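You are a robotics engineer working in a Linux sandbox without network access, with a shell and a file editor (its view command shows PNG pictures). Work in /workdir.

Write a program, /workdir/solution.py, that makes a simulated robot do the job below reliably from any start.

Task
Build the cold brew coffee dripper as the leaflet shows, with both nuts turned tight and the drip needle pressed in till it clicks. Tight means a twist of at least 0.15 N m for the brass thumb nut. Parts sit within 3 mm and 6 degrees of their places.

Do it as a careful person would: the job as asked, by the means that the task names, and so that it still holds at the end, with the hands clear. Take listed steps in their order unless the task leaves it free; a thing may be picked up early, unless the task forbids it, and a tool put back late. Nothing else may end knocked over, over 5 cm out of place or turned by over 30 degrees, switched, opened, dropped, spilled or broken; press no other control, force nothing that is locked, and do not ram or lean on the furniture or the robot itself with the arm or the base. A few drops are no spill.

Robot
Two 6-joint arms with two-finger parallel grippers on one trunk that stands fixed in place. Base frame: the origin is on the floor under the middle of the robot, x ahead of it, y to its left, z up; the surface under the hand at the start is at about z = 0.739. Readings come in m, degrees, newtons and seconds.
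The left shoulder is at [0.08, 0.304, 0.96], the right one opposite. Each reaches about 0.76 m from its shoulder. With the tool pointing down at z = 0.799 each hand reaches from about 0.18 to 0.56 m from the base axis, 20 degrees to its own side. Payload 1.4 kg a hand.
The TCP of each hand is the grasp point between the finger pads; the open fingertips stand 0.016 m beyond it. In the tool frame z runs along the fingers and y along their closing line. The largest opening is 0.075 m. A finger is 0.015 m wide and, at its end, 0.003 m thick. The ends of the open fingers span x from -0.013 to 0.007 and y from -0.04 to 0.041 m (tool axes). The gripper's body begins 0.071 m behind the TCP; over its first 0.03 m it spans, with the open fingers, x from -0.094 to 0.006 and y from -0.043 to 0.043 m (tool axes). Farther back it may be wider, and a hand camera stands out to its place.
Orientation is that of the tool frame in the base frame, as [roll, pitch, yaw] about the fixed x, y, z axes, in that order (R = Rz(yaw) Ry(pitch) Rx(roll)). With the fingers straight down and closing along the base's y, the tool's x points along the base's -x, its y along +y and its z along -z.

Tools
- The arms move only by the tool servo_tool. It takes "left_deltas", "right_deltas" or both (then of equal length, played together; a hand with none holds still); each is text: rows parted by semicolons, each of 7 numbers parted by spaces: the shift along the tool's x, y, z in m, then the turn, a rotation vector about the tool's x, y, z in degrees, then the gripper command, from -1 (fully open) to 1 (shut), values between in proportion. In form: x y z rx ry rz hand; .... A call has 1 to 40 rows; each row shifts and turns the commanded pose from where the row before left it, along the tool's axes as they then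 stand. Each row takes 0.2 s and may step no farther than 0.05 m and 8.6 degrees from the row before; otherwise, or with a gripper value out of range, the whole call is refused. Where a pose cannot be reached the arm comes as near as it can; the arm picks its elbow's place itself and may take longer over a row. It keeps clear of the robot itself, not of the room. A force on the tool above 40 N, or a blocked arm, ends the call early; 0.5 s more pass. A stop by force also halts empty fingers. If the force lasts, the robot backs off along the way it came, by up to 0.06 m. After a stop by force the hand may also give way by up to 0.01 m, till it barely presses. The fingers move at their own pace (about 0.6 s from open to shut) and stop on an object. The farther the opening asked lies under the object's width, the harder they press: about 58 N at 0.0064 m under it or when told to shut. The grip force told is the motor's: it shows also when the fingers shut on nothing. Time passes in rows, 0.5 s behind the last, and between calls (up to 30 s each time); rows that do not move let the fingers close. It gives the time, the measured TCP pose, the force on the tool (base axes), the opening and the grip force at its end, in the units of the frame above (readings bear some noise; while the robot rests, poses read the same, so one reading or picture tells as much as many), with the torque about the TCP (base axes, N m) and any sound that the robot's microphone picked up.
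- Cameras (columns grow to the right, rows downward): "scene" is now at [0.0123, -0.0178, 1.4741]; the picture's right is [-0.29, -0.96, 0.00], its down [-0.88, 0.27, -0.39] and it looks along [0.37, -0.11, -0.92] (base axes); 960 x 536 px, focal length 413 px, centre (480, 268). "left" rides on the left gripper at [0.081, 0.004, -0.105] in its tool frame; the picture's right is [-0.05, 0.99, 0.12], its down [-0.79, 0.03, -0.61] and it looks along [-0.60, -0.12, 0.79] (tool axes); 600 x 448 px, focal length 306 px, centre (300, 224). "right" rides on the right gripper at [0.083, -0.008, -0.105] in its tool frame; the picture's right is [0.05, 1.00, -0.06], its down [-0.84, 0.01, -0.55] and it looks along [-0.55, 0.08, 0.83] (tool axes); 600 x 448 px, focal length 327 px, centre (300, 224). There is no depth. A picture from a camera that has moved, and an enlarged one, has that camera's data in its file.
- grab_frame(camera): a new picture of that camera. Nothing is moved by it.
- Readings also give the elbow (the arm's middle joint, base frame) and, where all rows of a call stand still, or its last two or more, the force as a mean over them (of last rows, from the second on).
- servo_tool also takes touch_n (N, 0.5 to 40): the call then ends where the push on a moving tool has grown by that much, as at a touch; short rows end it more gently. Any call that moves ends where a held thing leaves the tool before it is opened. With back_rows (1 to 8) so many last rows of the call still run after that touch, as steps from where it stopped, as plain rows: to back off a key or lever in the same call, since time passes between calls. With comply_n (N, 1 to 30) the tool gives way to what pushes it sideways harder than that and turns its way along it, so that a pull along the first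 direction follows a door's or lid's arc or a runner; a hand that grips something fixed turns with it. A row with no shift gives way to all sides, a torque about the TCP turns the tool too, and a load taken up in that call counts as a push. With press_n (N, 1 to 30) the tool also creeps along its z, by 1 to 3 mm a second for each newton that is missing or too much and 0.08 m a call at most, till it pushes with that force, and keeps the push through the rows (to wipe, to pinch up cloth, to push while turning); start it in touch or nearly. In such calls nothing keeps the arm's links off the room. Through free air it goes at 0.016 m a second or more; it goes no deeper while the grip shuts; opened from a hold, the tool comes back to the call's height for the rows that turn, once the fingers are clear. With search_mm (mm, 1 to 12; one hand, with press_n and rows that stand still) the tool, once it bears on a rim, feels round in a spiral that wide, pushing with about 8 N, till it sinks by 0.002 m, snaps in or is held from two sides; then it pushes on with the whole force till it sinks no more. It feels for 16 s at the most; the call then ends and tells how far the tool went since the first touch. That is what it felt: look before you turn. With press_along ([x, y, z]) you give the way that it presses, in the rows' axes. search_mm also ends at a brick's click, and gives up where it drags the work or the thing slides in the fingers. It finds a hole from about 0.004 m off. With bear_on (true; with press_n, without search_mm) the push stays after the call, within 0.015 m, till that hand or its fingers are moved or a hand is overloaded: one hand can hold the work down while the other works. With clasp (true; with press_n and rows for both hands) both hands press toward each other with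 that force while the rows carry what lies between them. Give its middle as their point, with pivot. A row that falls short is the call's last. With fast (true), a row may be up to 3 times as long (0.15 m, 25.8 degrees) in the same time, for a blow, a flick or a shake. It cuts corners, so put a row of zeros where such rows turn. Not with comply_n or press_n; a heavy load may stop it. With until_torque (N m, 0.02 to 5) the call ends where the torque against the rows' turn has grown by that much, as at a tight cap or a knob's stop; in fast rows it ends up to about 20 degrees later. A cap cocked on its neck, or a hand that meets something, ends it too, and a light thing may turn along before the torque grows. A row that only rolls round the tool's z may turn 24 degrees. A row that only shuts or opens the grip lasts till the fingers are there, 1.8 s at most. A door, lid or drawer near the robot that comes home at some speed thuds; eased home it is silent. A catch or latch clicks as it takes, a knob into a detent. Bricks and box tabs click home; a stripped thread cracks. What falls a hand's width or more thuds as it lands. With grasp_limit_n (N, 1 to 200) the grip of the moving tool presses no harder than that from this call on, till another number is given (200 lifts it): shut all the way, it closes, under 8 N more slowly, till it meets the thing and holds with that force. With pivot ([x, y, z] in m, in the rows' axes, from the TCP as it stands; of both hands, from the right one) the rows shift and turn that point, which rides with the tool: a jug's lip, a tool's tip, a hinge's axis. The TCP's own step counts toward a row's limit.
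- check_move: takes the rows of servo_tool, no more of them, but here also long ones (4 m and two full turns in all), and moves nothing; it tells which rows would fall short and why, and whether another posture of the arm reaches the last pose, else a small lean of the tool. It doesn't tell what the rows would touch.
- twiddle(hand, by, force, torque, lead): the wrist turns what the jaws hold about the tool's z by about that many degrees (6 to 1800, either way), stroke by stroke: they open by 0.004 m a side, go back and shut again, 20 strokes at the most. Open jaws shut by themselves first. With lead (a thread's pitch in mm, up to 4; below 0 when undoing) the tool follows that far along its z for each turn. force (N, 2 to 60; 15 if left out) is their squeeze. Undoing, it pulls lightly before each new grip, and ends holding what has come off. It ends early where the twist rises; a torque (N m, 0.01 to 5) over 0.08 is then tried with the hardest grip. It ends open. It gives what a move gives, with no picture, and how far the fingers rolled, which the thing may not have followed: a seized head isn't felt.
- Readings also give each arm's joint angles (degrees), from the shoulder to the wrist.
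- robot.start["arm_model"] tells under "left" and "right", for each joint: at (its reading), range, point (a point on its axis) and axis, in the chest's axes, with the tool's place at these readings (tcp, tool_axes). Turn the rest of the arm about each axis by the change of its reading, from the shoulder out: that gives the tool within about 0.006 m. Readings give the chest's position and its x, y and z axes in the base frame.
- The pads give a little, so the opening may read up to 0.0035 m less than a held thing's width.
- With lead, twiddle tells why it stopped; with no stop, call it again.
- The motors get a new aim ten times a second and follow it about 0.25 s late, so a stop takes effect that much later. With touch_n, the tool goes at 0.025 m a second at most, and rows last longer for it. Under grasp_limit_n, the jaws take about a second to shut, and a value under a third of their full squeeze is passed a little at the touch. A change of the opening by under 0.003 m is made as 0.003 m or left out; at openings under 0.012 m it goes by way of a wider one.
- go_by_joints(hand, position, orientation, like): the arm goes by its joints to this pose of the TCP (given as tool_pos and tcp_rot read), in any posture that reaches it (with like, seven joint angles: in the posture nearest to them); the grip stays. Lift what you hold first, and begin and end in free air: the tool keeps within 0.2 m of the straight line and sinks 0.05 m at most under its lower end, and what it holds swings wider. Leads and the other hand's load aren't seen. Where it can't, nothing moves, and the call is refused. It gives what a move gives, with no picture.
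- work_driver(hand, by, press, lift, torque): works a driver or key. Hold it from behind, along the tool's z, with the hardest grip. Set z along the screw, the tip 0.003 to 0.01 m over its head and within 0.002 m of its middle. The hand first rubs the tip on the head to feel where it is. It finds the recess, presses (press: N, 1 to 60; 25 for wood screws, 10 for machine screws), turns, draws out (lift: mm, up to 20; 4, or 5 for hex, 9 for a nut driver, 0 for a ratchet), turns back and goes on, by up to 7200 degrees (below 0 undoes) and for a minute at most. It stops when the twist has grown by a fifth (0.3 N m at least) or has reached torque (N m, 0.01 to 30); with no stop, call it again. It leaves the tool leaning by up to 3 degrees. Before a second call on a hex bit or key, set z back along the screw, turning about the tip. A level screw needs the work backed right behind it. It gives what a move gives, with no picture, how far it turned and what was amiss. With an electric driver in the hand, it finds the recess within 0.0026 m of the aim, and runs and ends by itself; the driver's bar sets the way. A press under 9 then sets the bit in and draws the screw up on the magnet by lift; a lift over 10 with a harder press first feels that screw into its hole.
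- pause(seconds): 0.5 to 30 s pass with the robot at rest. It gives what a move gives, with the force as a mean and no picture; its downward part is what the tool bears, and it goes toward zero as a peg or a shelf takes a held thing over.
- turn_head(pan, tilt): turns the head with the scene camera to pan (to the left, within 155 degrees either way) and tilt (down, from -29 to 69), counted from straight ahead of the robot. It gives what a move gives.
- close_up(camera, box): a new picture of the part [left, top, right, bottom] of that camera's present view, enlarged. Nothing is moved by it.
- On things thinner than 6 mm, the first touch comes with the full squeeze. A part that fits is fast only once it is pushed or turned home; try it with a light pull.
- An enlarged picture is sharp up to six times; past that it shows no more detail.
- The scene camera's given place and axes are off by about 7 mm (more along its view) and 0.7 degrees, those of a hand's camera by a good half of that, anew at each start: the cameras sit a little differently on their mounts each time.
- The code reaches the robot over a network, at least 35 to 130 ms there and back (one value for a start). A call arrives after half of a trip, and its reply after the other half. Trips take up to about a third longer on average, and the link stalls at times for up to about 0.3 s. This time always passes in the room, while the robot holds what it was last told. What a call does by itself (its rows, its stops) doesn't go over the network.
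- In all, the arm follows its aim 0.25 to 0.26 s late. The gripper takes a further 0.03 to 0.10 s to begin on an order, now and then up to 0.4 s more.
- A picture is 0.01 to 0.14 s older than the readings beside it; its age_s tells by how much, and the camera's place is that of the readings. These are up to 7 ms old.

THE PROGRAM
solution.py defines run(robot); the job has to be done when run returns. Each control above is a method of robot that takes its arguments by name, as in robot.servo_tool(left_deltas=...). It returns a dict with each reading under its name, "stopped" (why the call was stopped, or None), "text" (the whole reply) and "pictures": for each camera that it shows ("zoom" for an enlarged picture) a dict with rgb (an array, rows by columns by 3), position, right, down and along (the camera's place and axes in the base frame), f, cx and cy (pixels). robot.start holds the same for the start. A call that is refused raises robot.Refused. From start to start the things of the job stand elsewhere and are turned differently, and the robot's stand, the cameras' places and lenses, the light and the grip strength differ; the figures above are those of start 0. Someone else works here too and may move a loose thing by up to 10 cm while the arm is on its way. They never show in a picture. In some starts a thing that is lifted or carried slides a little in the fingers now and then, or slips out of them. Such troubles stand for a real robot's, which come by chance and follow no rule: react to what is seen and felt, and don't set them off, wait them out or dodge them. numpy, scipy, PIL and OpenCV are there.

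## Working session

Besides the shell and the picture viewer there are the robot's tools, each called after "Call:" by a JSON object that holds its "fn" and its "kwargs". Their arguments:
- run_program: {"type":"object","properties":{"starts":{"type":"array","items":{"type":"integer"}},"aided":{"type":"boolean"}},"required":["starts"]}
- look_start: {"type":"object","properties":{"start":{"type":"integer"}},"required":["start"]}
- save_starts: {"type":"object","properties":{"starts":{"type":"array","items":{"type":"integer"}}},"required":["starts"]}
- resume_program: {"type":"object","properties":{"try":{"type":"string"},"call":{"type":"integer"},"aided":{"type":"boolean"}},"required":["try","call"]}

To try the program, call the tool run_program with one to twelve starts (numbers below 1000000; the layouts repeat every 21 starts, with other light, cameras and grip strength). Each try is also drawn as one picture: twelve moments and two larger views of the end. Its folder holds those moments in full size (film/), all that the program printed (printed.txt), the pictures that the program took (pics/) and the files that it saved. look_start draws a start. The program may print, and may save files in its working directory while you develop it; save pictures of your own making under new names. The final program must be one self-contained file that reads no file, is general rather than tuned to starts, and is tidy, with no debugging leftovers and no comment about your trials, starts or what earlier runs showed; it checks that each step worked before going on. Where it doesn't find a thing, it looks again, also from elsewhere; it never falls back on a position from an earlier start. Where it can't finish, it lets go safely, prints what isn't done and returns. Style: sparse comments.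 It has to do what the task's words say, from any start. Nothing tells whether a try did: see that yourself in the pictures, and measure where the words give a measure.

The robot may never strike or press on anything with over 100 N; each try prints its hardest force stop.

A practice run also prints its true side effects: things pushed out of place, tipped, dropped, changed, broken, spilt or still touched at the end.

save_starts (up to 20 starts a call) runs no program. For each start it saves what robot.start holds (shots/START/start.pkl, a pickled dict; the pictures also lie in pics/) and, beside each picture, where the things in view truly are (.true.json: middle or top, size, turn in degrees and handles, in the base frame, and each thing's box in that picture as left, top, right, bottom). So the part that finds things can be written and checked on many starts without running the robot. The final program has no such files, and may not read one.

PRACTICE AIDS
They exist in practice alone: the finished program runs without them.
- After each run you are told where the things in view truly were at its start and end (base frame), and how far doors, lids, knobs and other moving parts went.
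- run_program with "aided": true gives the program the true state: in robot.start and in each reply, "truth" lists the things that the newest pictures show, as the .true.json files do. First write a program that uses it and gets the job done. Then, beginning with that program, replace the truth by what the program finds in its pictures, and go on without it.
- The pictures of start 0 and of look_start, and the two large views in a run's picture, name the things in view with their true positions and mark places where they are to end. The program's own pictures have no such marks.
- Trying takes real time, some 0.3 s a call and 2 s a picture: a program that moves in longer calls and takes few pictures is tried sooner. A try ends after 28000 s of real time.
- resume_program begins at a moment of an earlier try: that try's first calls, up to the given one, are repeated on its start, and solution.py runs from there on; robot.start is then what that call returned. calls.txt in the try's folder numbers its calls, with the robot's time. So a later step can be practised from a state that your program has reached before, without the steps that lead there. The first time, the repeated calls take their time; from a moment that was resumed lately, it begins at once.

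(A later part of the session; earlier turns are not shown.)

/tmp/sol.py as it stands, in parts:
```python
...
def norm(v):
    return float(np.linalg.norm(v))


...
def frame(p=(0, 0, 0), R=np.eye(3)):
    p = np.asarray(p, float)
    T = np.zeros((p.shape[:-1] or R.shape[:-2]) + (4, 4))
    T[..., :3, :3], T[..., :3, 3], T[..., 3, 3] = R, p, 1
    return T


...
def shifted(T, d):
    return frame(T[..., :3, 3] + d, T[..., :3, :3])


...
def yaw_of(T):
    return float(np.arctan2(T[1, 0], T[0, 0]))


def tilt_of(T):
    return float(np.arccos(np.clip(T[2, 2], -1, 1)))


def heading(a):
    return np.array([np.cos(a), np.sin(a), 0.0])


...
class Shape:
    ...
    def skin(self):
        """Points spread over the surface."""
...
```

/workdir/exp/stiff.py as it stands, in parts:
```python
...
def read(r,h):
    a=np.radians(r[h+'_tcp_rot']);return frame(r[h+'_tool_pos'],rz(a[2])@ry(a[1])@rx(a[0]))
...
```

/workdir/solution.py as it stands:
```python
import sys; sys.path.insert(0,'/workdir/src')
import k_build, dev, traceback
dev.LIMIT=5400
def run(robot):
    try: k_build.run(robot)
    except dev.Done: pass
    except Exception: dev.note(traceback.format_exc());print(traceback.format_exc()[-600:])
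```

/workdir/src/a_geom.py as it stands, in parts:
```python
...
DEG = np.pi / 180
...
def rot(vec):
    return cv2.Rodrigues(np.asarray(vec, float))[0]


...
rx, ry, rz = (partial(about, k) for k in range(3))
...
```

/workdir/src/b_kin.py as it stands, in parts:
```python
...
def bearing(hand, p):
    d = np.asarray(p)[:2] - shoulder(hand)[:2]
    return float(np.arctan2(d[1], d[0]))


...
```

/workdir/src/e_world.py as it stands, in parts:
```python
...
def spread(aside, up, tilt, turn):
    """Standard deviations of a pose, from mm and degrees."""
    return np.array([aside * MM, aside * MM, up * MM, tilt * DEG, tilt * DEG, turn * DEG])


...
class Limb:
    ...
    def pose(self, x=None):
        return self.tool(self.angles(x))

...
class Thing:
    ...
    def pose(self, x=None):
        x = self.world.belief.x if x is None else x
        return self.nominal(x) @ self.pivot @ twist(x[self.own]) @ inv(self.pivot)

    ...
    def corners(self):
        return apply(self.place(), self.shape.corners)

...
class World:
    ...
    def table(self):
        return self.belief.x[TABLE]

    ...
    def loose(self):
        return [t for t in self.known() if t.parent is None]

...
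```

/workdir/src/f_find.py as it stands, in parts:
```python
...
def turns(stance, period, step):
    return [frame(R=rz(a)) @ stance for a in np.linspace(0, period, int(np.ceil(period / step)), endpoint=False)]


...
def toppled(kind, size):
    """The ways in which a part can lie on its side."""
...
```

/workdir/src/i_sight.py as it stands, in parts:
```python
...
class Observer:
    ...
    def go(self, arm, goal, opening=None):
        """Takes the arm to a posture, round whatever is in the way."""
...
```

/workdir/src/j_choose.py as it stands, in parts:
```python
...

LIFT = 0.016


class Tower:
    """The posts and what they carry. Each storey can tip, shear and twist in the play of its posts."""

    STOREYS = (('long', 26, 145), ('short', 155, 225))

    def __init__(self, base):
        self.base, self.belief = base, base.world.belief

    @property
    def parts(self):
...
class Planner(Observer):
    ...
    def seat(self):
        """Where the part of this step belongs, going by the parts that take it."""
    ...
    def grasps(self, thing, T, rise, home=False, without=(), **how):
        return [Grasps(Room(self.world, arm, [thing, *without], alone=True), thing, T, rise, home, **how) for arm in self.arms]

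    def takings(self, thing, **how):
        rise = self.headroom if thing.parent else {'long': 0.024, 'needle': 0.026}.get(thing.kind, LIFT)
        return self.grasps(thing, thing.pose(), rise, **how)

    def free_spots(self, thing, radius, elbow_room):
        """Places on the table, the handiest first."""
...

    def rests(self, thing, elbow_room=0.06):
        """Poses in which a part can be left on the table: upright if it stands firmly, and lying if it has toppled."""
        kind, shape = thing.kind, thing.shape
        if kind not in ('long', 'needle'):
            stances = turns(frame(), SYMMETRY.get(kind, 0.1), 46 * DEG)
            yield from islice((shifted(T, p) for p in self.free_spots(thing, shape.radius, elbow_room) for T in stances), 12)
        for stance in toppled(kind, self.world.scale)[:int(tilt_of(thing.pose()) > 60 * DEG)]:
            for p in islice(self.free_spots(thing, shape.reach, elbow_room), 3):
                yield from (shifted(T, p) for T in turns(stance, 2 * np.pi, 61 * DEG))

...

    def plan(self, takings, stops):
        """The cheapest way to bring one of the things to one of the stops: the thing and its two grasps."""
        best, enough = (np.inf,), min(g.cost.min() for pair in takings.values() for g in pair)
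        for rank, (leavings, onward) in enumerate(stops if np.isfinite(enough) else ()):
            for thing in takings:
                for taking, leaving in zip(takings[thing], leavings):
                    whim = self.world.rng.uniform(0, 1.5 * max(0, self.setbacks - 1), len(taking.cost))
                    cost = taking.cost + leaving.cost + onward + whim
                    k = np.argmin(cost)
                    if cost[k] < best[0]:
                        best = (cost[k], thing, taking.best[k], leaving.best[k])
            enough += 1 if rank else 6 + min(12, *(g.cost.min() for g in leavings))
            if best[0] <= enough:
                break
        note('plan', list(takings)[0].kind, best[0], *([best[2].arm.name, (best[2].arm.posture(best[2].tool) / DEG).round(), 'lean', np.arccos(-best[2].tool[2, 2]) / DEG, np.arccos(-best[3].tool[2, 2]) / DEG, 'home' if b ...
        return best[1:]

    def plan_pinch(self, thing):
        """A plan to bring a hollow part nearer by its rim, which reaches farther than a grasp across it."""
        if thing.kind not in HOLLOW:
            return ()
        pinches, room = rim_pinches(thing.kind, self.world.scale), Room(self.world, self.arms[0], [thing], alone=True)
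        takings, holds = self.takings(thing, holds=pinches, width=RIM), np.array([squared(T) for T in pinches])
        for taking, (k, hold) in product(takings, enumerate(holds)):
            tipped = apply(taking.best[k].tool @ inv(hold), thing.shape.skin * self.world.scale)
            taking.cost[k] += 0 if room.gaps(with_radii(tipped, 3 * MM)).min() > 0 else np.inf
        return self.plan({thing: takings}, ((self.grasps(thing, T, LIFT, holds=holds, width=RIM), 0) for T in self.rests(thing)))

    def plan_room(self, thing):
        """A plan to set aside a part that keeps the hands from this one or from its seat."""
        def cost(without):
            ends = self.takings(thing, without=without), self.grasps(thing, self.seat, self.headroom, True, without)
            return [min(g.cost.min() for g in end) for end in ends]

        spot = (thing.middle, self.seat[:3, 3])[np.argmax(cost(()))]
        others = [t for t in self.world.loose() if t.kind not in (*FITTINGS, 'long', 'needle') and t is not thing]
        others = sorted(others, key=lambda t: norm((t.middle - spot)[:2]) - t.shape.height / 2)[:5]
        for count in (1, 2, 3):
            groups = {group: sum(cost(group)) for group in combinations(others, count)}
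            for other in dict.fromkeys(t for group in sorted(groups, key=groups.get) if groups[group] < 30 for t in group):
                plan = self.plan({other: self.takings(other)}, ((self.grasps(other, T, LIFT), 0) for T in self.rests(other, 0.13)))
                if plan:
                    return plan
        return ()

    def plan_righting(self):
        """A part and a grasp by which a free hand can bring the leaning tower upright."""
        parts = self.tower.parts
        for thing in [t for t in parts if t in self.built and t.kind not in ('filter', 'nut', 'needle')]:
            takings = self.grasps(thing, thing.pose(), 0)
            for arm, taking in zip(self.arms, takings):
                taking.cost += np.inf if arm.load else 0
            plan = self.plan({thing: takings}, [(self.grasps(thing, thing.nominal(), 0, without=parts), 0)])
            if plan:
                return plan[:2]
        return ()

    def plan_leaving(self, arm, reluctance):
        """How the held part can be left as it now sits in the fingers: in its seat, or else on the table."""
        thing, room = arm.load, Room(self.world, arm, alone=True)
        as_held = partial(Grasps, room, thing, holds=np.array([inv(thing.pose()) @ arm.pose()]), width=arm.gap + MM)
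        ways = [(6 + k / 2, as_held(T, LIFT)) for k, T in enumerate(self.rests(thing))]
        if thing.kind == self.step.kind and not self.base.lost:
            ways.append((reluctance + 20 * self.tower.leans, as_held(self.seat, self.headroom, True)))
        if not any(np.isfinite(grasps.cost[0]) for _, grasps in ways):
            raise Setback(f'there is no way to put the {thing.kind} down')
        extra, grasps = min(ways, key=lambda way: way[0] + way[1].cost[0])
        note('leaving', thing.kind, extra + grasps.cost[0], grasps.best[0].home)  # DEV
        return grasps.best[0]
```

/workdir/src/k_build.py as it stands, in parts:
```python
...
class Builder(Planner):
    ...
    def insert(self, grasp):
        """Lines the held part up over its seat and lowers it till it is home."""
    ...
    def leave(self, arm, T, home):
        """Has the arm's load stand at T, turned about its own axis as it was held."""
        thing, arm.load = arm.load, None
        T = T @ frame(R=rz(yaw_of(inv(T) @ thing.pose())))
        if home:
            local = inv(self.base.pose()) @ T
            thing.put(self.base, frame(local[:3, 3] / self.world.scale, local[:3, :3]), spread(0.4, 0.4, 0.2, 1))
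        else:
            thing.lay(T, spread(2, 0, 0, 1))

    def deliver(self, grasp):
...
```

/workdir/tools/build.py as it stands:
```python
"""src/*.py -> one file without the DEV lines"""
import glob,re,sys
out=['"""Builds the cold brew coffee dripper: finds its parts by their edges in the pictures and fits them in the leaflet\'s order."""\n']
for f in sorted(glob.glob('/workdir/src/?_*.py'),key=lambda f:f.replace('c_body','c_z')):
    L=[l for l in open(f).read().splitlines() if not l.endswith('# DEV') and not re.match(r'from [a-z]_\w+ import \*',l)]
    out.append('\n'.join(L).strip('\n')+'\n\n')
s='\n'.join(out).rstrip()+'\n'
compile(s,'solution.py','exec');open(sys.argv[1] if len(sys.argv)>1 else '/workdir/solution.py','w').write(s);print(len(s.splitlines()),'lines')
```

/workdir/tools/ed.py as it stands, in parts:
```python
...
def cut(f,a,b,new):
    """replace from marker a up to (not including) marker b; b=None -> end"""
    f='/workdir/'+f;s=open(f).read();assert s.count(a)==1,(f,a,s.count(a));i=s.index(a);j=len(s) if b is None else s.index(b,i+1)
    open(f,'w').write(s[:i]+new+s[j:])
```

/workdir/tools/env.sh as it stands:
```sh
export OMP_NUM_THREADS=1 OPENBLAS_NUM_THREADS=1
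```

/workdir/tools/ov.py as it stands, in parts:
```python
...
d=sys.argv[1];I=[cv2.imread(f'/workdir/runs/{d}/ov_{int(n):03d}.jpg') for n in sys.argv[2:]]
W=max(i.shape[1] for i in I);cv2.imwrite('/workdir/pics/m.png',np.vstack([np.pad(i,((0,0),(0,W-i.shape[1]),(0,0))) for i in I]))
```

```bash
cd /workdir && cat tools/ed.py && python - <<'EOF'
import sys; sys.path.insert(0,'tools')
import re
p='src/j_choose.py'; s=open(p).read()
a=s.index("    def rests(self"); b=s.index("    def plan(self")
s=s[:a]+'''    def stands(self, thing, elbow_room=0.06):
        """Poses in which a part stands firmly on the table."""
        stances = [] if thing.kind in SLENDER else turns(frame(), SYMMETRY.get(thing.kind, 0.1), 46 * DEG)
        return islice((shifted(T, p) for p in self.free_spots(thing, thing.shape.radius, elbow_room) for T in stances), 12)

    def beds(self, thing):
        """Poses in which a part can be laid on its side."""
        for stance in toppled(thing.kind, self.world.scale)[:1]:
            for p in islice(self.free_spots(thing, thing.shape.reach, 0.06), 3):
                yield from (shifted(T, p) for T in turns(frame(R=rz(outward(p))) @ stance, 2 * np.pi, 61 * DEG))

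    def on_edge(self, thing, T):
        """The part tipped away from the robot, but only so far that it rocks back to T when let go."""
        shape, a = thing.shape, outward(T[:3, 3])
        foot = shape.corners[shape.corners[:, 2] < SLACK, 0].max()
        edge = T[:3, 3] + heading(a) * np.max(shape.corners[shape.corners[:, 2] < SLACK] @ T[:3, :3].T @ heading(a))
        tip = min(np.arctan(foot / shape.skin[:, 2].mean()) / 2, 24 * DEG)
        return frame(edge, rot(tip * heading(a + np.pi / 2))) @ shifted(T, -edge)

    def stops(self, thing):
        """The grasps at the seat and at places on the way, each with what it costs to go on from there."""
        leavings, fallen = self.grasps(thing, self.seat, self.headroom, True), tilt_of(thing.pose()) > 60 * DEG
        through = costs_of(leavings)
        yield leavings, 0
        for T in (*self.stands(thing), *(self.beds(thing) if fallen else ())):
            ways = [self.grasps(thing, T, LIFT)]
            onward = np.min(costs_of(ways[0]) + through) + 2
            if fallen and T[2, 2] > 0.5:
                ways.append(self.grasps(thing, self.on_edge(thing, T), LIFT))
            for leavings in ways:
                through = np.minimum(through, costs_of(leavings) + onward)
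                yield leavings, onward

'''+s[b:]
s=s.replace("width=RIM), 0) for T in self.rests(thing)))","width=RIM), 0) for T in self.stands(thing)))")
a=s.index("    def plan_room(self"); b=s.index("    def plan_righting(self")
s=s[:a]+'''    def plan_room(self, thing):
        """A plan to set aside a part that keeps the hands from this one or from its seat."""
        def cost(without):
            rest = costs_of(self.grasps(thing, self.seat, self.headroom, True, without)).min() if walled_in else through
            return np.min(costs_of(self.takings(thing, without=without)) + rest)

        through = np.min([costs_of(leavings) + onward for leavings, onward in self.stops(thing)], 0)
        walled_in = np.isinf(through.min())
        spot = self.seat[:3, 3] if walled_in else thing.middle
        others = [t for t in self.world.loose() if t.kind not in (*FITTINGS, *SLENDER) and t is not thing]
        others = sorted(others, key=lambda t: norm((t.middle - spot)[:2]) - t.shape.height / 2)[:5]
        for count in (1, 2, 3):
            groups = {group: cost(group) for group in combinations(others, count)}
            for other in dict.fromkeys(t for group in sorted(groups, key=groups.get) if groups[group] < 50 for t in group):
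                plan = self.plan({other: self.takings(other)}, ((self.grasps(other, T, LIFT), 0) for T in self.stands(other, 0.13)))
                if plan:
                    return plan
        return ()

'''+s[b:]
s=s.replace('''        ways = [(6 + k / 2, as_held(T, LIFT)) for k, T in enumerate(self.rests(thing))]
''','''        ways = [(6 + k / 2, as_held(T, LIFT)) for k, T in enumerate(self.stands(thing))]
        ways += [(14, as_held(self.on_edge(thing, T), LIFT)) for T in self.stands(thing)]
        ways += [(18, as_held(T, LIFT)) for T in self.beds(thing)]
''')
s=s.replace('''LIFT = 0.016

''','''LIFT = 0.016
SLENDER = ('long', 'needle')


def costs_of(grasps):
    return np.array([g.cost for g in grasps])


def outward(p):
    return bearing('left' if p[1] > 0 else 'right', p)

''',1)
open(p,'w').write(s)
p='src/k_build.py'; s=open(p).read()
s=s.replace('''            thing.lay(T, spread(2, 0, 0, 1))
''','''            thing.lay(T if T[2, 2] < 0.5 else frame((*T[:2, 3], self.world.table), rz(yaw_of(T))), spread(2, 0, 0, 1))
''')
open(p,'w').write(s)
EOF
grep -n "rests\|'base'" src/j_choose.py src/k_build.py; cat src/b_kin.py | head -70
```

```text
def sub(f,*pairs):
    f='/workdir/'+f;s=open(f).read()
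    for a,b in pairs:
        assert s.count(a)==1,(f,a,s.count(a))
        s=s.replace(a,b)
    open(f,'w').write(s)
def cut(f,a,b,new):
    """replace from marker a up to (not including) marker b; b=None -> end"""
    f='/workdir/'+f;s=open(f).read();assert s.count(a)==1,(f,a,s.count(a));i=s.index(a);j=len(s) if b is None else s.index(b,i+1)
    open(f,'w').write(s[:i]+new+s[j:])
src/j_choose.py:58:        self.base, self.built = self.world.one('base'), []
src/k_build.py:366:            raise Astray(f"the {'base' if self.base.lost else self.step.kind} isn't to be seen")
from a_geom import *


# ---------------------------------------------------------------- kinematics

SIDE = {'left': 1, 'right': -1}
TOOL_DOWN = np.diag([-1.0, 1.0, -1.0])
WRIST_TO_TCP = np.array([0.044, 0.0, 0.1663])
UPPER_ARM, FOREARM, FOREARM_RISE = 0.264, np.hypot(0.245, 0.06), np.arctan2(0.06, 0.245)
JOINT_LOW = np.array([-140, -88, 15, -88, -88, -118]) * DEG
JOINT_HIGH = np.array([140, 118, 175, 88, 88, 118]) * DEG


def shoulder(hand):
    return np.array([0.06, 0.3 * SIDE[hand], 0.96])


def bearing(hand, p):
    d = np.asarray(p)[:2] - shoulder(hand)[:2]
    return float(np.arctan2(d[1], d[0]))


def tool_axes(yaw, lean):
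    """Fingers leaning from straight down toward the heading `yaw`, closing line level."""
    return rz(yaw) @ ry(-lean) @ TOOL_DOWN


def chain(hand, q):
    """Tool pose, and a point on and the direction of each joint's axis; q may be a stack of postures."""
    q = np.moveaxis(q, -1, 0)
    Z = rz(q[0])
    lift = shoulder(hand) + 0.02 * Z[..., 0]
    elbow = lift + UPPER_ARM * (Z @ ry(q[1]))[..., 2]
    bend = elbow + Z @ ry(q[1] + q[2] - np.pi / 2) @ (0.245, 0, 0.06)
    B = Z @ ry(q[1] + q[2] + q[3] - np.pi)
    wrist = bend - 0.074 * B[..., 2]
    R = B @ rx(q[4]) @ rz(q[5]) @ TOOL_DOWN
    points = np.stack([lift - 0.02 * Z[..., 0], lift, elbow, bend, wrist, wrist], -2)
    axes = np.stack([Z[..., 2], Z[..., 1], Z[..., 1], Z[..., 1], B[..., 0], -R[..., 2]], -2)
    return frame(wrist + R @ WRIST_TO_TCP, R), points, axes


def forward(hand, q):
    return chain(hand, q)[0]


def inverse(hand, T):
    """Elbow-up joint angles; out of reach, they lie beyond the joints' ends."""
    R = T[..., :3, :3]
    x, y, z = np.moveaxis(T[..., :3, 3] - R @ WRIST_TO_TCP - shoulder(hand), -1, 0)
    q1 = np.arctan2(y, x)
    M = rz(-q1) @ R @ TOOL_DOWN
    pitch = np.arctan2(M[..., 0, 2], M[..., 2, 2])
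    q5 = -np.arcsin(np.clip(M[..., 1, 2], -1, 1))
    q6 = np.arctan2(M[..., 1, 0], M[..., 1, 1])
    out = np.hypot(x, y) - 0.02 + 0.074 * np.sin(pitch)
    up = z + 0.074 * np.cos(pitch)
    cos = (out ** 2 + up ** 2 - UPPER_ARM ** 2 - FOREARM ** 2) / (2 * UPPER_ARM * FOREARM)
    fold = np.arccos(np.clip(cos, -1, 1))
    q2 = np.arctan2(out, up) - np.arctan2(FOREARM * np.sin(fold), UPPER_ARM + FOREARM * np.cos(fold))
    q3 = fold + FOREARM_RISE
    return np.stack([q1, q2, q3, pitch + np.pi - q2 - q3, q5, q6], -1)


def leeway(q, beyond=0.0):
    """How far the joints are from their ends; a nearly straight elbow counts threefold."""
    return np.min(np.minimum((q + beyond - JOINT_LOW) / (1, 1, 3, 1, 1, 1), JOINT_HIGH + beyond - q), -1)
```

```bash
cd /workdir && . tools/env.sh && python - <<'EOF'
import sys; sys.path.insert(0,'tools')
from ed import *
cut('src/j_choose.py',"        foot = shape.corners[shape.corners[:, 2] < SLACK, 0].max()","        return frame(edge, rot(tip",'''        foot = np.max(shape.corners[shape.corners[:, 2] < SLACK] @ T[:3, :3].T @ heading(a))
        edge, tip = T[:3, 3] + foot * heading(a), min(np.arctan(foot / shape.skin[:, 2].mean()) / 2, 24 * DEG)
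''')
EOF
time timeout 550 python exp/top.py 10 filter needle short long 2>&1 | head -40
```

```text
filter 6 / 10
   ok filter 0 [ 325. -252.] -67 cpu 16 filter 27.6 0.0686 14.5|filter 12.4 24.9 56|filter 3.07 16 16
   ok filter 1 [499. 287.] 125 cpu 10 filter 16.3 29.9 51|filter 2.41 24 24
   FAIL filter 4 [417.   7.] -116 cpu 39 filter inf|'the filter is out of reach')|filter inf|'the filter is out of reach')|filter inf|'the filter is out of reach')
   FAIL filter 5 [368.  -7.] 22 cpu 37 filter inf|'the filter is out of reach')|filter inf|'the filter is out of reach')|filter inf|'the filter is out of reach')
   FAIL filter 7 [618. -57.] -158 cpu 41 filter inf|'the filter is out of reach')|filter inf|'the filter is out of reach')|filter inf|'the filter is out of reach')
   FAIL filter 8 [270. 398.] -168 cpu 31 filter inf|'the filter is out of reach')|filter inf|'the filter is out of reach')|filter inf|'the filter is out of reach')
needle 7 / 10
   ok needle 0 [407.  55.] -34 cpu 1 needle 12.7 2.41 90
   ok needle 1 [556. 273.] 125 cpu 119 needle 23.6 12.6 12.6|'there is no free way for the arm')|'there is no free way for the arm')|needle 17.2 2.41 90
   FAIL needle 6 [638. 139.] -90 cpu 4 needle inf|'the needle is out of reach')|needle inf|'the needle is out of reach')|needle inf|'the needle is out of reach')
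   FAIL needle 7 [440. 172.] -154 cpu 5 needle inf|'the needle is out of reach')|needle inf|'the needle is out of reach')|needle inf|'the needle is out of reach')
   FAIL needle 8 [431. 382.] -11 cpu 3 needle inf|'the needle is out of reach')|needle inf|'the needle is out of reach')|needle inf|'the needle is out of reach')
short 7 / 10
   ok short 1 [591. 188.] -59 cpu 8 short 23 15 15|short 7.66 0.348 90
   ok short 2 [516. -19.] -68 cpu 5 short inf|flask 3.24 48 48|short 9.03 25 65
   FAIL short 0 [596.  46.] 6 cpu 14 short inf|'the short is out of reach')|short inf|'the short is out of reach')|short inf|'the short is out of reach')
   FAIL short 7 [662. 199.] 122 cpu 13 short inf|'the short is out of reach')|short inf|'the short is out of reach')|short inf|'the short is out of reach')
   FAIL short 8 [513. 384.] 97 cpu 12 short inf|'the short is out of reach')|short inf|'the short is out of reach')|short inf|'the short is out of reach')
long 9 / 10
   ok long 0 [478. 148.] 70 cpu 1 long 18.1 15 15|long 7.36 29 61
   ok long 1 [481. 215.] -178 cpu 3 long 13.2 15 15|long 4.03 32 58
   FAIL long 7 [469. 185.] -21 cpu 3 long inf|short 3.84 24 24|long inf
real	4m49.241s
user	8m6.509s
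sys	0m0.661s
```

```bash
cd /workdir && . tools/env.sh && timeout 200 python exp/mock.py 7 8 2>&1 | head -12 && python tools/build.py && cd /tmp && python -c "
import sys; sys.path.insert(0,'/workdir'); import solution; print('ok')" && grep -n "note(\|dev" /workdir/solution.py | head
```

```text
7 built 17 sim 786 calls 361 cpu 17 
8 built 17 sim 746 calls 351 cpu 17 
       plan nut 3.92 right [-3. 50. 83. 39. -0. -0.] lean 8 8 [0. 0. 1. 0.26 0.04 0.74]
2542 lines
ok
751:    """Standard deviations of a pose, from mm and degrees."""
```

Call:
{"fn": "run_program", "kwargs": {"starts": [301,302]}}

```text
start 301: the program ran to its end; ended at 1368 s after 812 calls; force stops 0; side effects: none; picture: runs/035_start301/film.png
truly, at the start (base frame, m): dripper base middle [0.503, 0.043, 0.753], turned 120.0 degrees; long post middle [0.596, 0.278, 0.821], turned -27.0 degrees; short post middle [0.595, 0.225, 0.802], turned -19.0 degrees; long post middle [0.611, 0.32, 0.821], turned -27.0 degrees; short post middle [0.568, 0.195, 0.802], turned 71.0 degrees; dripper shelf middle [0.521, -0.164, 0.761], turned -170.0 degrees; dripper shelf middle [0.507, -0.266, 0.761], turned 43.0 degrees; cork cup middle [0.427, 0.297, 0.756], turned 7.0 degrees; coffee beaker middle [0.371, 0.473, 0.782], turned -4.0 degrees; beaker funnel middle [0.407, 0.217, 0.752], turned 175.0 degrees; amber grounds glass middle [0.33, 0.128, 0.771], turned 165.0 degrees; steel filter middle [0.642, -0.108, 0.765], turned 42.0 degrees; shower dish middle [0.483, -0.384, 0.75], turned -148.0 degrees; blue water flask middle [0.255, 0.34, 0.778], turned 82.0 degrees; flask lid middle [0.604, 0.46, 0.749], turned -125.0 degrees; brass thumb nut middle [0.343, -0.007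, 0.749], turned 37.0 degrees
truly, at the end (base frame, m): dripper base middle [0.503, 0.043, 0.753], turned 120.0 degrees; long post middle [0.468, 0.103, 0.828], turned -62.0 degrees; short post middle [0.468, 0.103, 0.933], turned -64.0 degrees; long post middle [0.537, -0.016, 0.828], turned -61.0 degrees; short post middle [0.537, -0.016, 0.933], turned 26.0 degrees; dripper shelf middle [0.502, 0.043, 0.961], turned 120.0 degrees; dripper shelf middle [0.502, 0.043, 0.885], turned 120.0 degrees; cork cup middle [0.502, 0.044, 0.768], turned -38.0 degrees; coffee beaker middle [0.501, 0.043, 0.797], turned -64.0 degrees; beaker funnel middle [0.502, 0.043, 0.841], turned 158.0 degrees; amber grounds glass middle [0.502, 0.043, 0.893], turned -179.0 degrees; steel filter middle [0.502, 0.043, 0.89], turned 60.0 degrees; shower dish middle [0.503, 0.042, 0.926], turned -79.0 degrees; blue water flask middle [0.502, 0.043, 0.982], turned 100.0 degrees; flask lid middle [0.502, 0.042, 1.021], turned -171.0 degrees; brass thumb nut middle [0.537, -0.016, 0.974], turned -174.0 degrees
The dripper is built.

start 302: the program ran to its end; ended at 2453 s after 2091 calls; force stops 0; side effects: ct long1 is still touched; picture: runs/035_start302/film.png
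truly, at the start (base frame, m): dripper base middle [0.345, 0.289, 0.757], turned 2.0 degrees; long post middle [0.565, 0.423, 0.833], turned -98.0 degrees; short post middle [0.566, 0.373, 0.812], turned -79.0 degrees; long post middle [0.565, 0.472, 0.833], turned -8.0 degrees; short post middle [0.566, 0.324, 0.812], turned -100.0 degrees; dripper shelf middle [0.332, 0.026, 0.758], turned 5.0 degrees; dripper shelf middle [0.334, -0.084, 0.764], turned -5.0 degrees; cork cup middle [0.566, 0.238, 0.761], turned 109.0 degrees; coffee beaker middle [0.529, 0.168, 0.789], turned -148.0 degrees; beaker funnel middle [0.495, 0.586, 0.756], turned -107.0 degrees; amber grounds glass middle [0.448, 0.46, 0.777], turned 2.0 degrees; steel filter middle [0.301, 0.396, 0.77], turned -53.0 degrees; shower dish middle [0.64, 0.589, 0.753], turned -153.0 degrees; flask lid middle [0.588, 0.053, 0.752], turned 135.0 degrees; brass thumb nut middle [0.512, -0.064, 0.752], turned -74.0 degrees; brass thumb nut middle [0.495, -0.327, 0.752], turned 89.0 degrees
truly, at the end (base frame, m): dripper base middle [0.345, 0.289, 0.757], turned 2.0 degrees; long post middle [0.555, 0.424, 0.833], turned -97.0 degrees; short post middle [0.552, 0.375, 0.812], turned -86.0 degrees; long post middle [0.262, 0.294, 1.098], turned 11.0 degrees; short post middle [0.548, 0.326, 0.812], turned -102.0 degrees; dripper shelf middle [0.332, 0.026, 0.758], turned 5.0 degrees; dripper shelf middle [0.334, -0.084, 0.764], turned -5.0 degrees; cork cup middle [0.345, 0.289, 0.773], turned 24.0 degrees; coffee beaker middle [0.344, 0.289, 0.806], turned -134.0 degrees; beaker funnel middle [0.344, 0.289, 0.855], turned -128.0 degrees; amber grounds glass middle [0.448, 0.46, 0.777], turned 2.0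 degrees; steel filter middle [0.301, 0.396, 0.77], turned -53.0 degrees; shower dish middle [0.64, 0.589, 0.753], turned -153.0 degrees; blue water flask middle [0.6, -0.222, 0.785], turned 40.0 degrees; flask lid middle [0.588, 0.053, 0.752], turned 135.0 degrees; brass thumb nut middle [0.512, -0.064, 0.752], turned -74.0 degrees
Stopped, as the long doesn't go into its place. Not done: long, long, shelf, amber, filter, dish, short, short, shelf, nut, nut, flask, needle, lid
```

View /workdir/runs/035_start302/film.png

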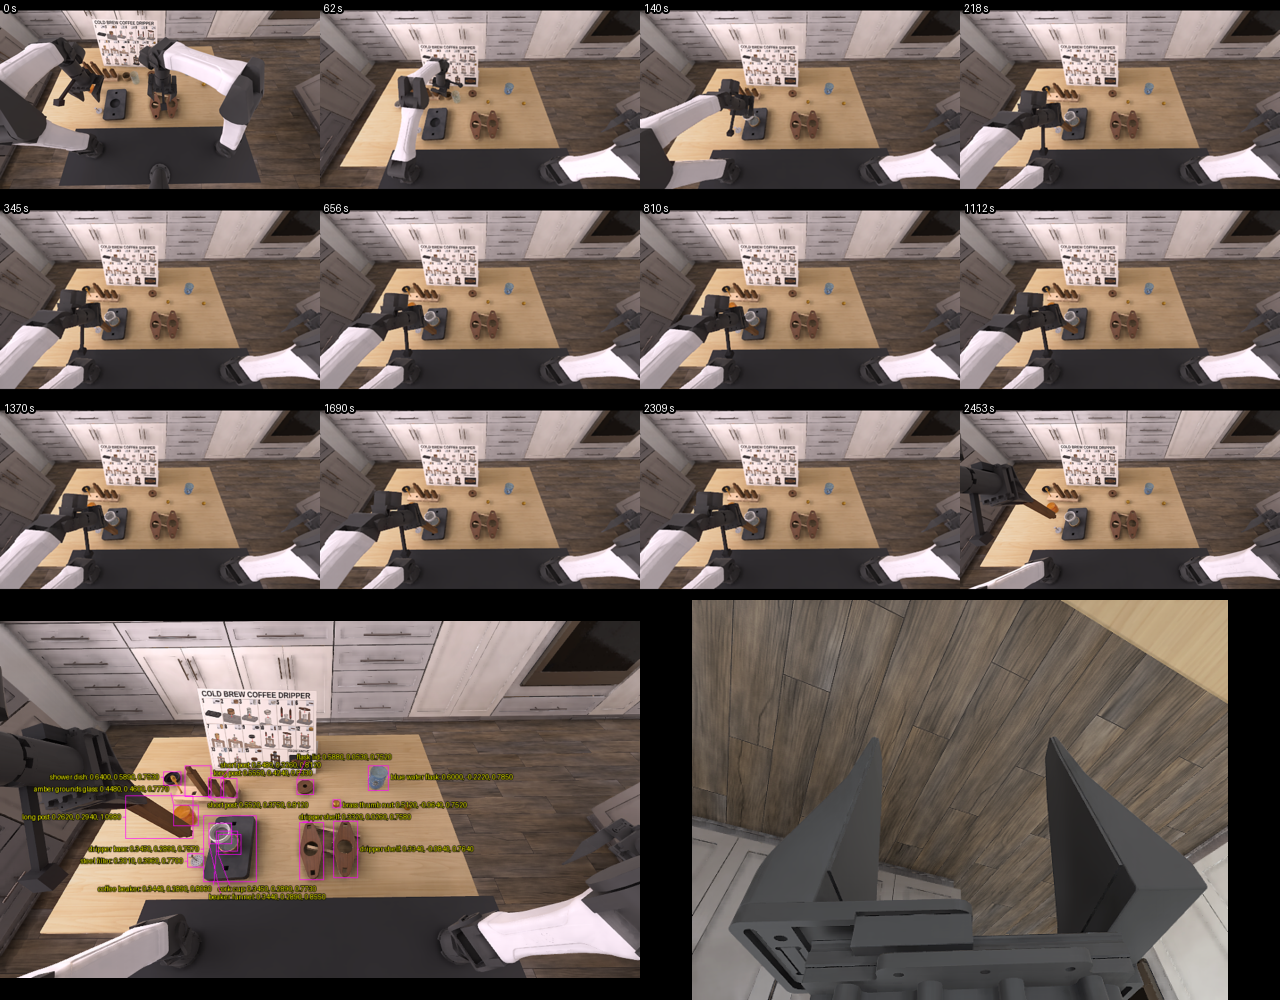

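```bash
cd /workdir && cp solution.py exp/fallback_035.py && ls runs/035_start302 | head; ls runs/035_start302/pics | wc -l; ls runs/035_start302/pics | sed -n 30,110p | tr '\n' ' '; cut -c1-150 runs/035_start302/calls.txt | sed -n 125,200p
```

```text
calls.txt
film
film.png
pics
printed.txt
solution.py
2264
026_right.png 029_right.json 029_right.png 031_right.json 031_right.png 034_right.json 034_right.png 038_zoom.json 038_zoom.png 039_zoom.json 039_zoom.png 042_zoom.json 042_zoom.png 043_zoom.json 043_zoom.png 050_zoom.json 050_zoom.png 051_zoom.json 051_zoom.png 054_zoom.json 054_zoom.png 055_zoom.json 055_zoom.png 063_zoom.json 063_zoom.png 064_zoom.json 064_zoom.png 067_zoom.json 067_zoom.png 068_zoom.json 068_zoom.png 076_zoom.json 076_zoom.png 077_zoom.json 077_zoom.png 080_zoom.json 080_zoom.png 081_zoom.json 081_zoom.png 084_zoom.json 084_zoom.png 085_zoom.json 085_zoom.png 094_zoom.json 094_zoom.png 095_zoom.json 095_zoom.png 098_zoom.json 098_zoom.png 099_zoom.json 099_zoom.png 1001_zoom.json 1001_zoom.png 1002_zoom.json 1002_zoom.png 1004_zoom.json 1004_zoom.png 1005_zoom.json 1005_zoom.png 1007_zoom.json 1007_zoom.png 1008_zoom.json 1008_zoom.png 1010_zoom.json 1010_zoom.png 1011_zoom.json 1011_zoom.png 1015_zoom.json 1015_zoom.png 1016_zoom.json 1016_zoom.png 1019_zoom.json 1019_zoom.png 1020_zoom.json 1020_zoom.png 1022_zoom.json 1022_zoom.png 1023_zoom.json 1023_zoom.png 1025_zoom.json 1025_zoom.png 125 180.4 s servo_tool
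126 180.5 s close_up
127 180.6 s close_up
128 182.8 s servo_tool
129 182.9 s close_up
130 183.0 s close_up
131 185.0 s servo_tool
132 186.2 s servo_tool
133 187.2 s servo_tool
134 187.2 s close_up
135 187.3 s close_up
136 189.2 s servo_tool
137 192.2 s servo_tool
138 192.3 s close_up
139 192.4 s close_up
140 194.7 s servo_tool
141 194.8 s close_up
142 194.9 s close_up
143 197.1 s servo_tool
144 197.1 s close_up
145 197.2 s close_up
146 199.4 s servo_tool
147 199.5 s close_up
148 199.6 s close_up
149 201.6 s servo_tool
150 202.8 s servo_tool
151 204.8 s servo_tool
152 204.9 s close_up
153 204.9 s close_up
154 206.8 s servo_tool
155 210.6 s servo_tool
156 210.7 s close_up
157 210.8 s close_up
158 213.1 s servo_tool
159 213.2 s close_up
160 213.4 s close_up
161 215.6 s servo_tool
162 215.7 s close_up
163 215.8 s close_up
164 217.9 s servo_tool
165 218.0 s close_up
166 218.1 s close_up
167 220.1 s servo_tool
168 221.3 s servo_tool
169 224.3 s servo_tool
170 224.4 s close_up
171 224.5 s close_up
172 226.3 s servo_tool
173 230.9 s servo_tool
174 231.0 s close_up
175 231.1 s close_up
176 233.4 s servo_tool
177 233.5 s close_up
178 233.6 s close_up
179 235.8 s servo_tool
180 235.8 s close_up
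181 235.9 s close_up
182 238.1 s servo_tool
183 238.2 s close_up
184 238.3 s close_up
185 240.3 s servo_tool
186 241.5 s servo_tool
187 245.3 s servo_tool
188 245.4 s close_up
189 245.4 s close_up
190 247.2 s servo_tool
191 252.6 s servo_tool
192 252.7 s close_up
193 252.9 s close_up
194 255.2 s servo_tool
195 255.3 s close_up
196 255.4 s close_up
197 257.5 s servo_tool
198 257.6 s close_up
199 257.7 s close_up
200 259.9 s servo_tool
```

```bash
cd /workdir && cut -c1-100 runs/035_start302/calls.txt | sed -n 100,125p | tr '\n' ';'; cat > tools/pp.py <<'EOF'
import sys,glob,cv2,numpy as np
d=sys.argv[1];ims=[]
for n in sys.argv[2:]:
    f=glob.glob(f'{d}/pics/{int(n):03d}_*.png')[0];im=cv2.imread(f);im=cv2.resize(im,(int(im.shape[1]*400/im.shape[0]),400));im=cv2.copyMakeBorder(im[:,max(0,(im.shape[1]-540)//2):][:,:540],0,0,0,max(0,540-im.shape[1]),0);cv2.putText(im,n,(5,20),0,.7,(0,255,255),2);ims.append(im)
while len(ims)%3: ims.append(ims[0]*0)
cv2.imwrite('/workdir/pics/m.png',np.vstack([np.hstack(ims[k:k+3]) for k in range(0,len(ims),3)]))
EOF
ls runs/035_start302/pics | grep -E '^1[0-3][0-9]_.*png' | tr '\n' ' '
```

```text
100 147.1 s close_up;101 149.4 s servo_tool;102 151.0 s servo_tool;103 152.6 s servo_tool;104 153.9 s servo_tool;105 154.0 s close_up;106 154.1 s close_up;107 157.2 s servo_tool;108 157.3 s close_up;109 157.4 s close_up;110 158.5 s servo_tool;111 161.7 s servo_tool;112 163.7 s servo_tool;113 164.7 s servo_tool;114 166.3 s servo_tool;115 172.2 s servo_tool;116 172.3 s close_up;117 172.4 s close_up;118 173.9 s servo_tool;119 175.5 s servo_tool;120 175.6 s close_up;121 175.7 s close_up;122 177.9 s servo_tool;123 178.0 s close_up;124 178.1 s close_up;125 180.4 s servo_tool;107_zoom.png 108_zoom.png 112_zoom.png 113_zoom.png 115_zoom.png 116_zoom.png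 118_zoom.png 119_zoom.png 125_zoom.png 126_zoom.png 128_zoom.png 130_zoom.png 138_zoom.png 139_zoom.png 
```

```bash
cd /workdir && python tools/pp.py runs/035_start302 125 128 138 139 141 150; ls runs/035_start302/pics | grep -E '^1[4-6][0-9]_.*png' | tr '\n' ' '
```

```text
143_zoom.png 144_zoom.png 146_zoom.png 147_zoom.png 149_zoom.png 150_zoom.png 152_zoom.png 153_zoom.png 158_zoom.png 159_zoom.png 162_zoom.png 163_zoom.png 165_zoom.png 167_zoom.png 169_zoom.png Traceback (most recent call last):
  File "/workdir/tools/pp.py", line 4, in <module>
    f=glob.glob(f'{d}/pics/{int(n):03d}_*.png')[0];im=cv2.imread(f);im=cv2.resize(im,(int(im.shape[1]*400/im.shape[0]),400));im=cv2.copyMakeBorder(im[:,max(0,(im.shape[1]-540)//2):][:,:540],0,0,0,max(0,540-im.shape[1]),0);cv2.putText(im,n,(5,20),0,.7,(0,255,255),2);ims.append(im)
      ~~~~~~~~~~~~~~~~~~~~~~~~~~~~~~~~~~~~~~~~~^^^
IndexError: list index out of range
```

```bash
cd /workdir && python tools/pp.py runs/035_start302 125 128 138 139 143 152
```

```text
(no output)
```

View /workdir/pics/m.png

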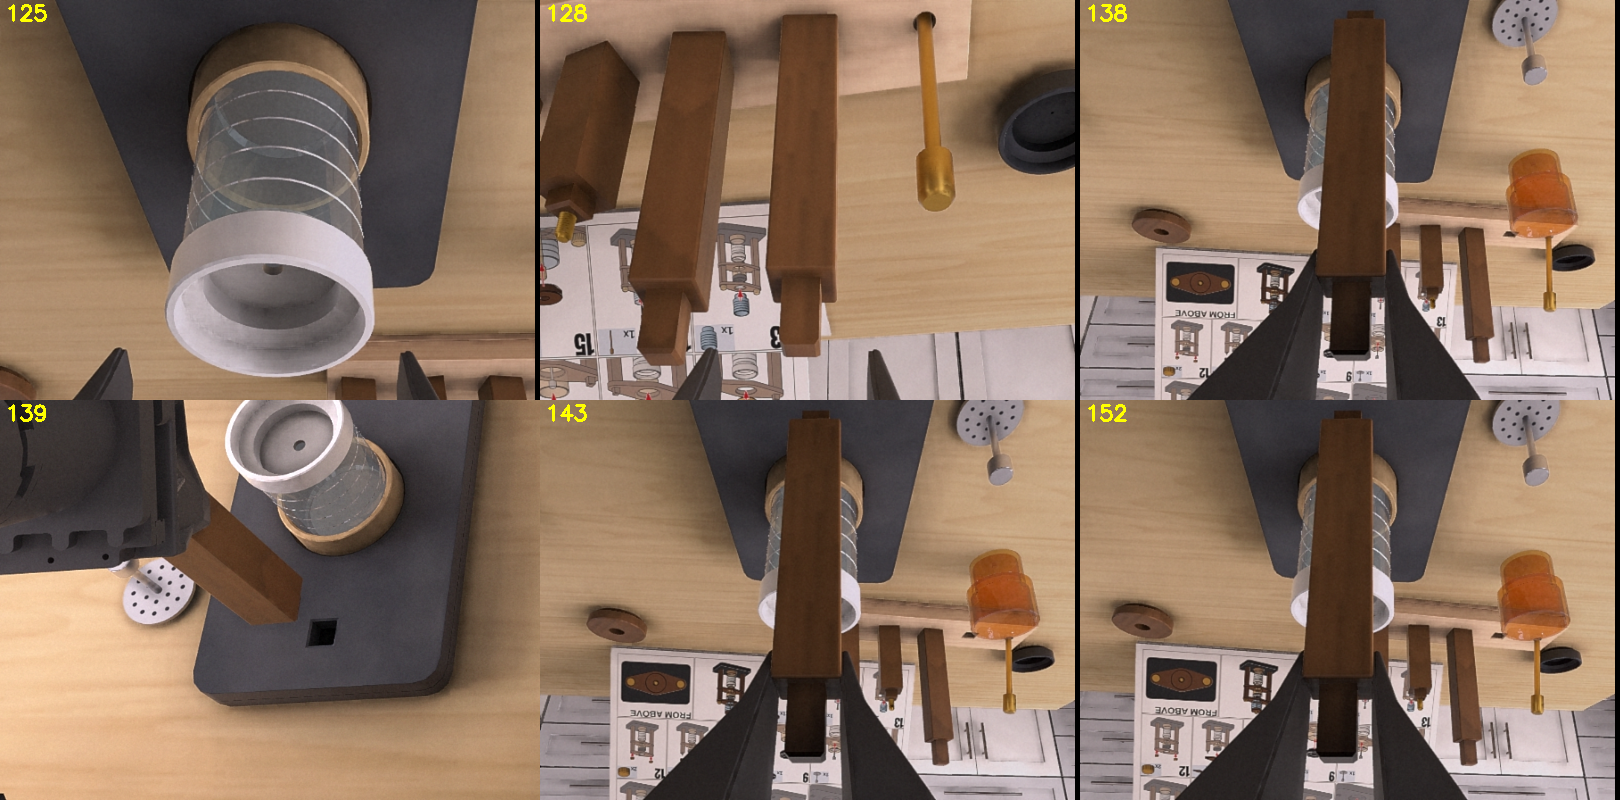

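```bash
cd /workdir && python tools/pp.py runs/035_start302 144 147 153 159 163 1002
```

```text
(no output)
```

View /workdir/pics/m.png

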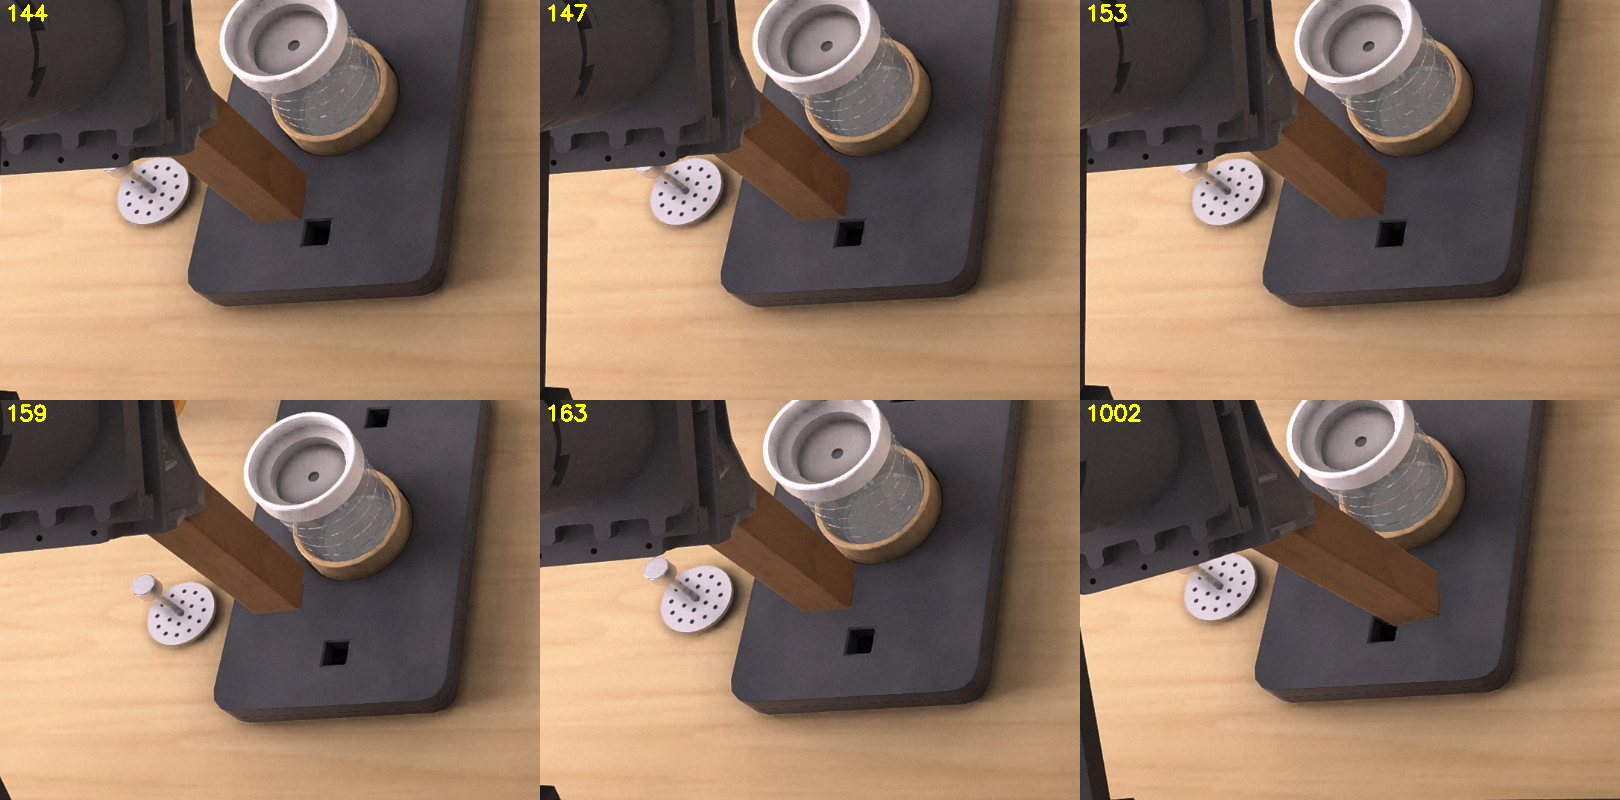

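```bash
cd /workdir && cat > solution.py <<'EOF'
import sys; sys.path.insert(0,'/workdir/src')
from b_kin import *
def run(robot):
    r=robot.start;print(r['text'][:900])
    roll,pitch,yaw=np.radians(r['left_tcp_rot']);R=rz(yaw)@ry(pitch)@rx(roll)
    for d in ((0,0,-.005),(-.005,0,0)):
        v=R.T@d
        print(robot.check_move(left_deltas='; '.join(['%.4f %.4f %.4f 0 0 0 1'%tuple(v)]*8))['text'][:600])
EOF
cat src/c_body.py
```

```text
from c_shapes import *


# ---------------------------------------------------------------- the robot's own body

OPEN, EMPTY = 0.075, 0.5 * MM
TIPS, PADS = np.array([0, 0, 0.016]), np.array([-0.003, 0, 0.008])
FINGER_FRONT = 5.3
# Sections of a finger in mm: z, x of its back edge, y of its inner and of its outer face.
FINGER = np.array([(16, -7, 0, 3.2), (2, -19.3, 0, 5.8), (-10, -30.2, 0.3, 8), (-21.6, -40.8, 1, 12.5),
                   (-39.7, -60, 2.2, 19.7), (-54, -96, 3.2, 24.5), (-64, -96, 3.5, 24.5)])
FINGER_LINES = [((5.3, 3.4, 15.2), (5.4, 7.9, -10.2), 14), ((5.4, 7.9, -10.2), (6.1, 22.8, -47.5), 16),
                ((-7.7, 0.4, 14.8), (-16.7, 0.3, 4.8), 4), ((-16.7, 0.3, 4.8), (-44.4, 2.2, -25.5), 16),
                ((5.5, 0.6, 16.3), (5.6, 1.8, 16.4), 3), ((4, 3.8, -52.8), (-12, 3.8, -52.8), 6)]
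CROSSBAR = ((7.3, -30, -63.9), (6.1, -15, -62.6), 8)


def finger_shape(side):
    def section(z, back, inner, outer):
        return [(x, side * y, z) for x in (FINGER_FRONT + 0.7, back - 0.7) for y in (inner - 0.3, outer + 0.7)]
    return Shape(*[Solid(section(*FINGER[a]) + section(*FINGER[b])) for a, b in ((0, 2), (2, 4), (4, 5), (5, 6))])


def finger_outline(hand, gap):
    """The edges of both fingers that the hand's own camera sees."""
    lines = []
    for side in (-1, 1):
        for a, b, count in FINGER_LINES + [CROSSBAR] * (side == SIDE[hand]):
            lines.append((*[(x, side * (y + gap / 2 / MM), z) for x, y, z in (a, b)], count))
    return Shape(Solid(CARRIAGE.corners / MM - (0, 0, 10), lines))


FINGERS = {side: finger_shape(side) for side in (-1, 1)}
CARRIAGE = Shape(Solid([(x, y, z) for x in (-94, 6) for y in (-45, 45) for z in (-92, -63)]))


@lru_cache(None)
def hand_balls(gap_mm):
    """Centres and radii of balls that fill the gripper, in the tool frame."""
    balls = []
    for z in (15, 11, 6, 0, -7, -15, -24, -34, -44, -55):
        back, inner, outer = (np.interp(-z, -FINGER[:, 0], FINGER[:, k]) for k in (1, 2, 3))
        r = (outer - inner) / 2
        for x in np.linspace(FINGER_FRONT - r, back + r, 2 + int((FINGER_FRONT - back - 2 * r) / max(6, 1.3 * r))):
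            balls += [(x, side * (gap_mm / 2 + inner + r), z, r) for side in (-1, 1)]
    balls += [(x, y, -78, 16) for x in (-80, -56, -32, -8) for y in (-36, -12, 12, 36)]
    balls += [(-44, 0, z, 31) for z in (-110, -140, -170, -195)] + [(-70, 0, -102, 22)]
    return np.array(balls) * MM


FINGER_BALLS, LINK_BALLS = len(hand_balls(0)) - 21, 12


def camera_balls(mount):
    """Balls that fill a hand camera and its stalk, in the tool frame."""
    housing = mount[:3, 3] - 0.028 * mount[:3, 2]
    stalk = np.linspace((-0.012, 0, -0.127), housing, 10)[:-1]
    return np.vstack([np.c_[stalk, np.full(len(stalk), 0.008)], np.r_[housing, 0.02]])


def with_radii(centres, radii):
    return np.concatenate([centres, np.broadcast_to(radii, centres.shape[:-1])[..., None]], -1)


def link_balls(points, axes):
    """Balls that fill the wrist, the forearm and the upper arm."""
    lift, elbow, bend, wrist = np.moveaxis(points, -2, 0)[1:5]
    centres = np.stack([wrist + 0.06 * axes[..., 4, :], (bend + wrist) / 2 + 0.04 * axes[..., 4, :],
                        *np.linspace(bend, elbow, 7), *np.linspace(elbow, lift, 6)[1:4]], -2)
    return with_radii(centres, np.r_[0.038, 0.04, np.full(10, 0.046)])


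def moved_balls(T, balls):
    return with_radii(balls[:, :3] @ np.swapaxes(T[..., :3, :3], -1, -2) + T[..., None, :3, 3], balls[:, 3])
```

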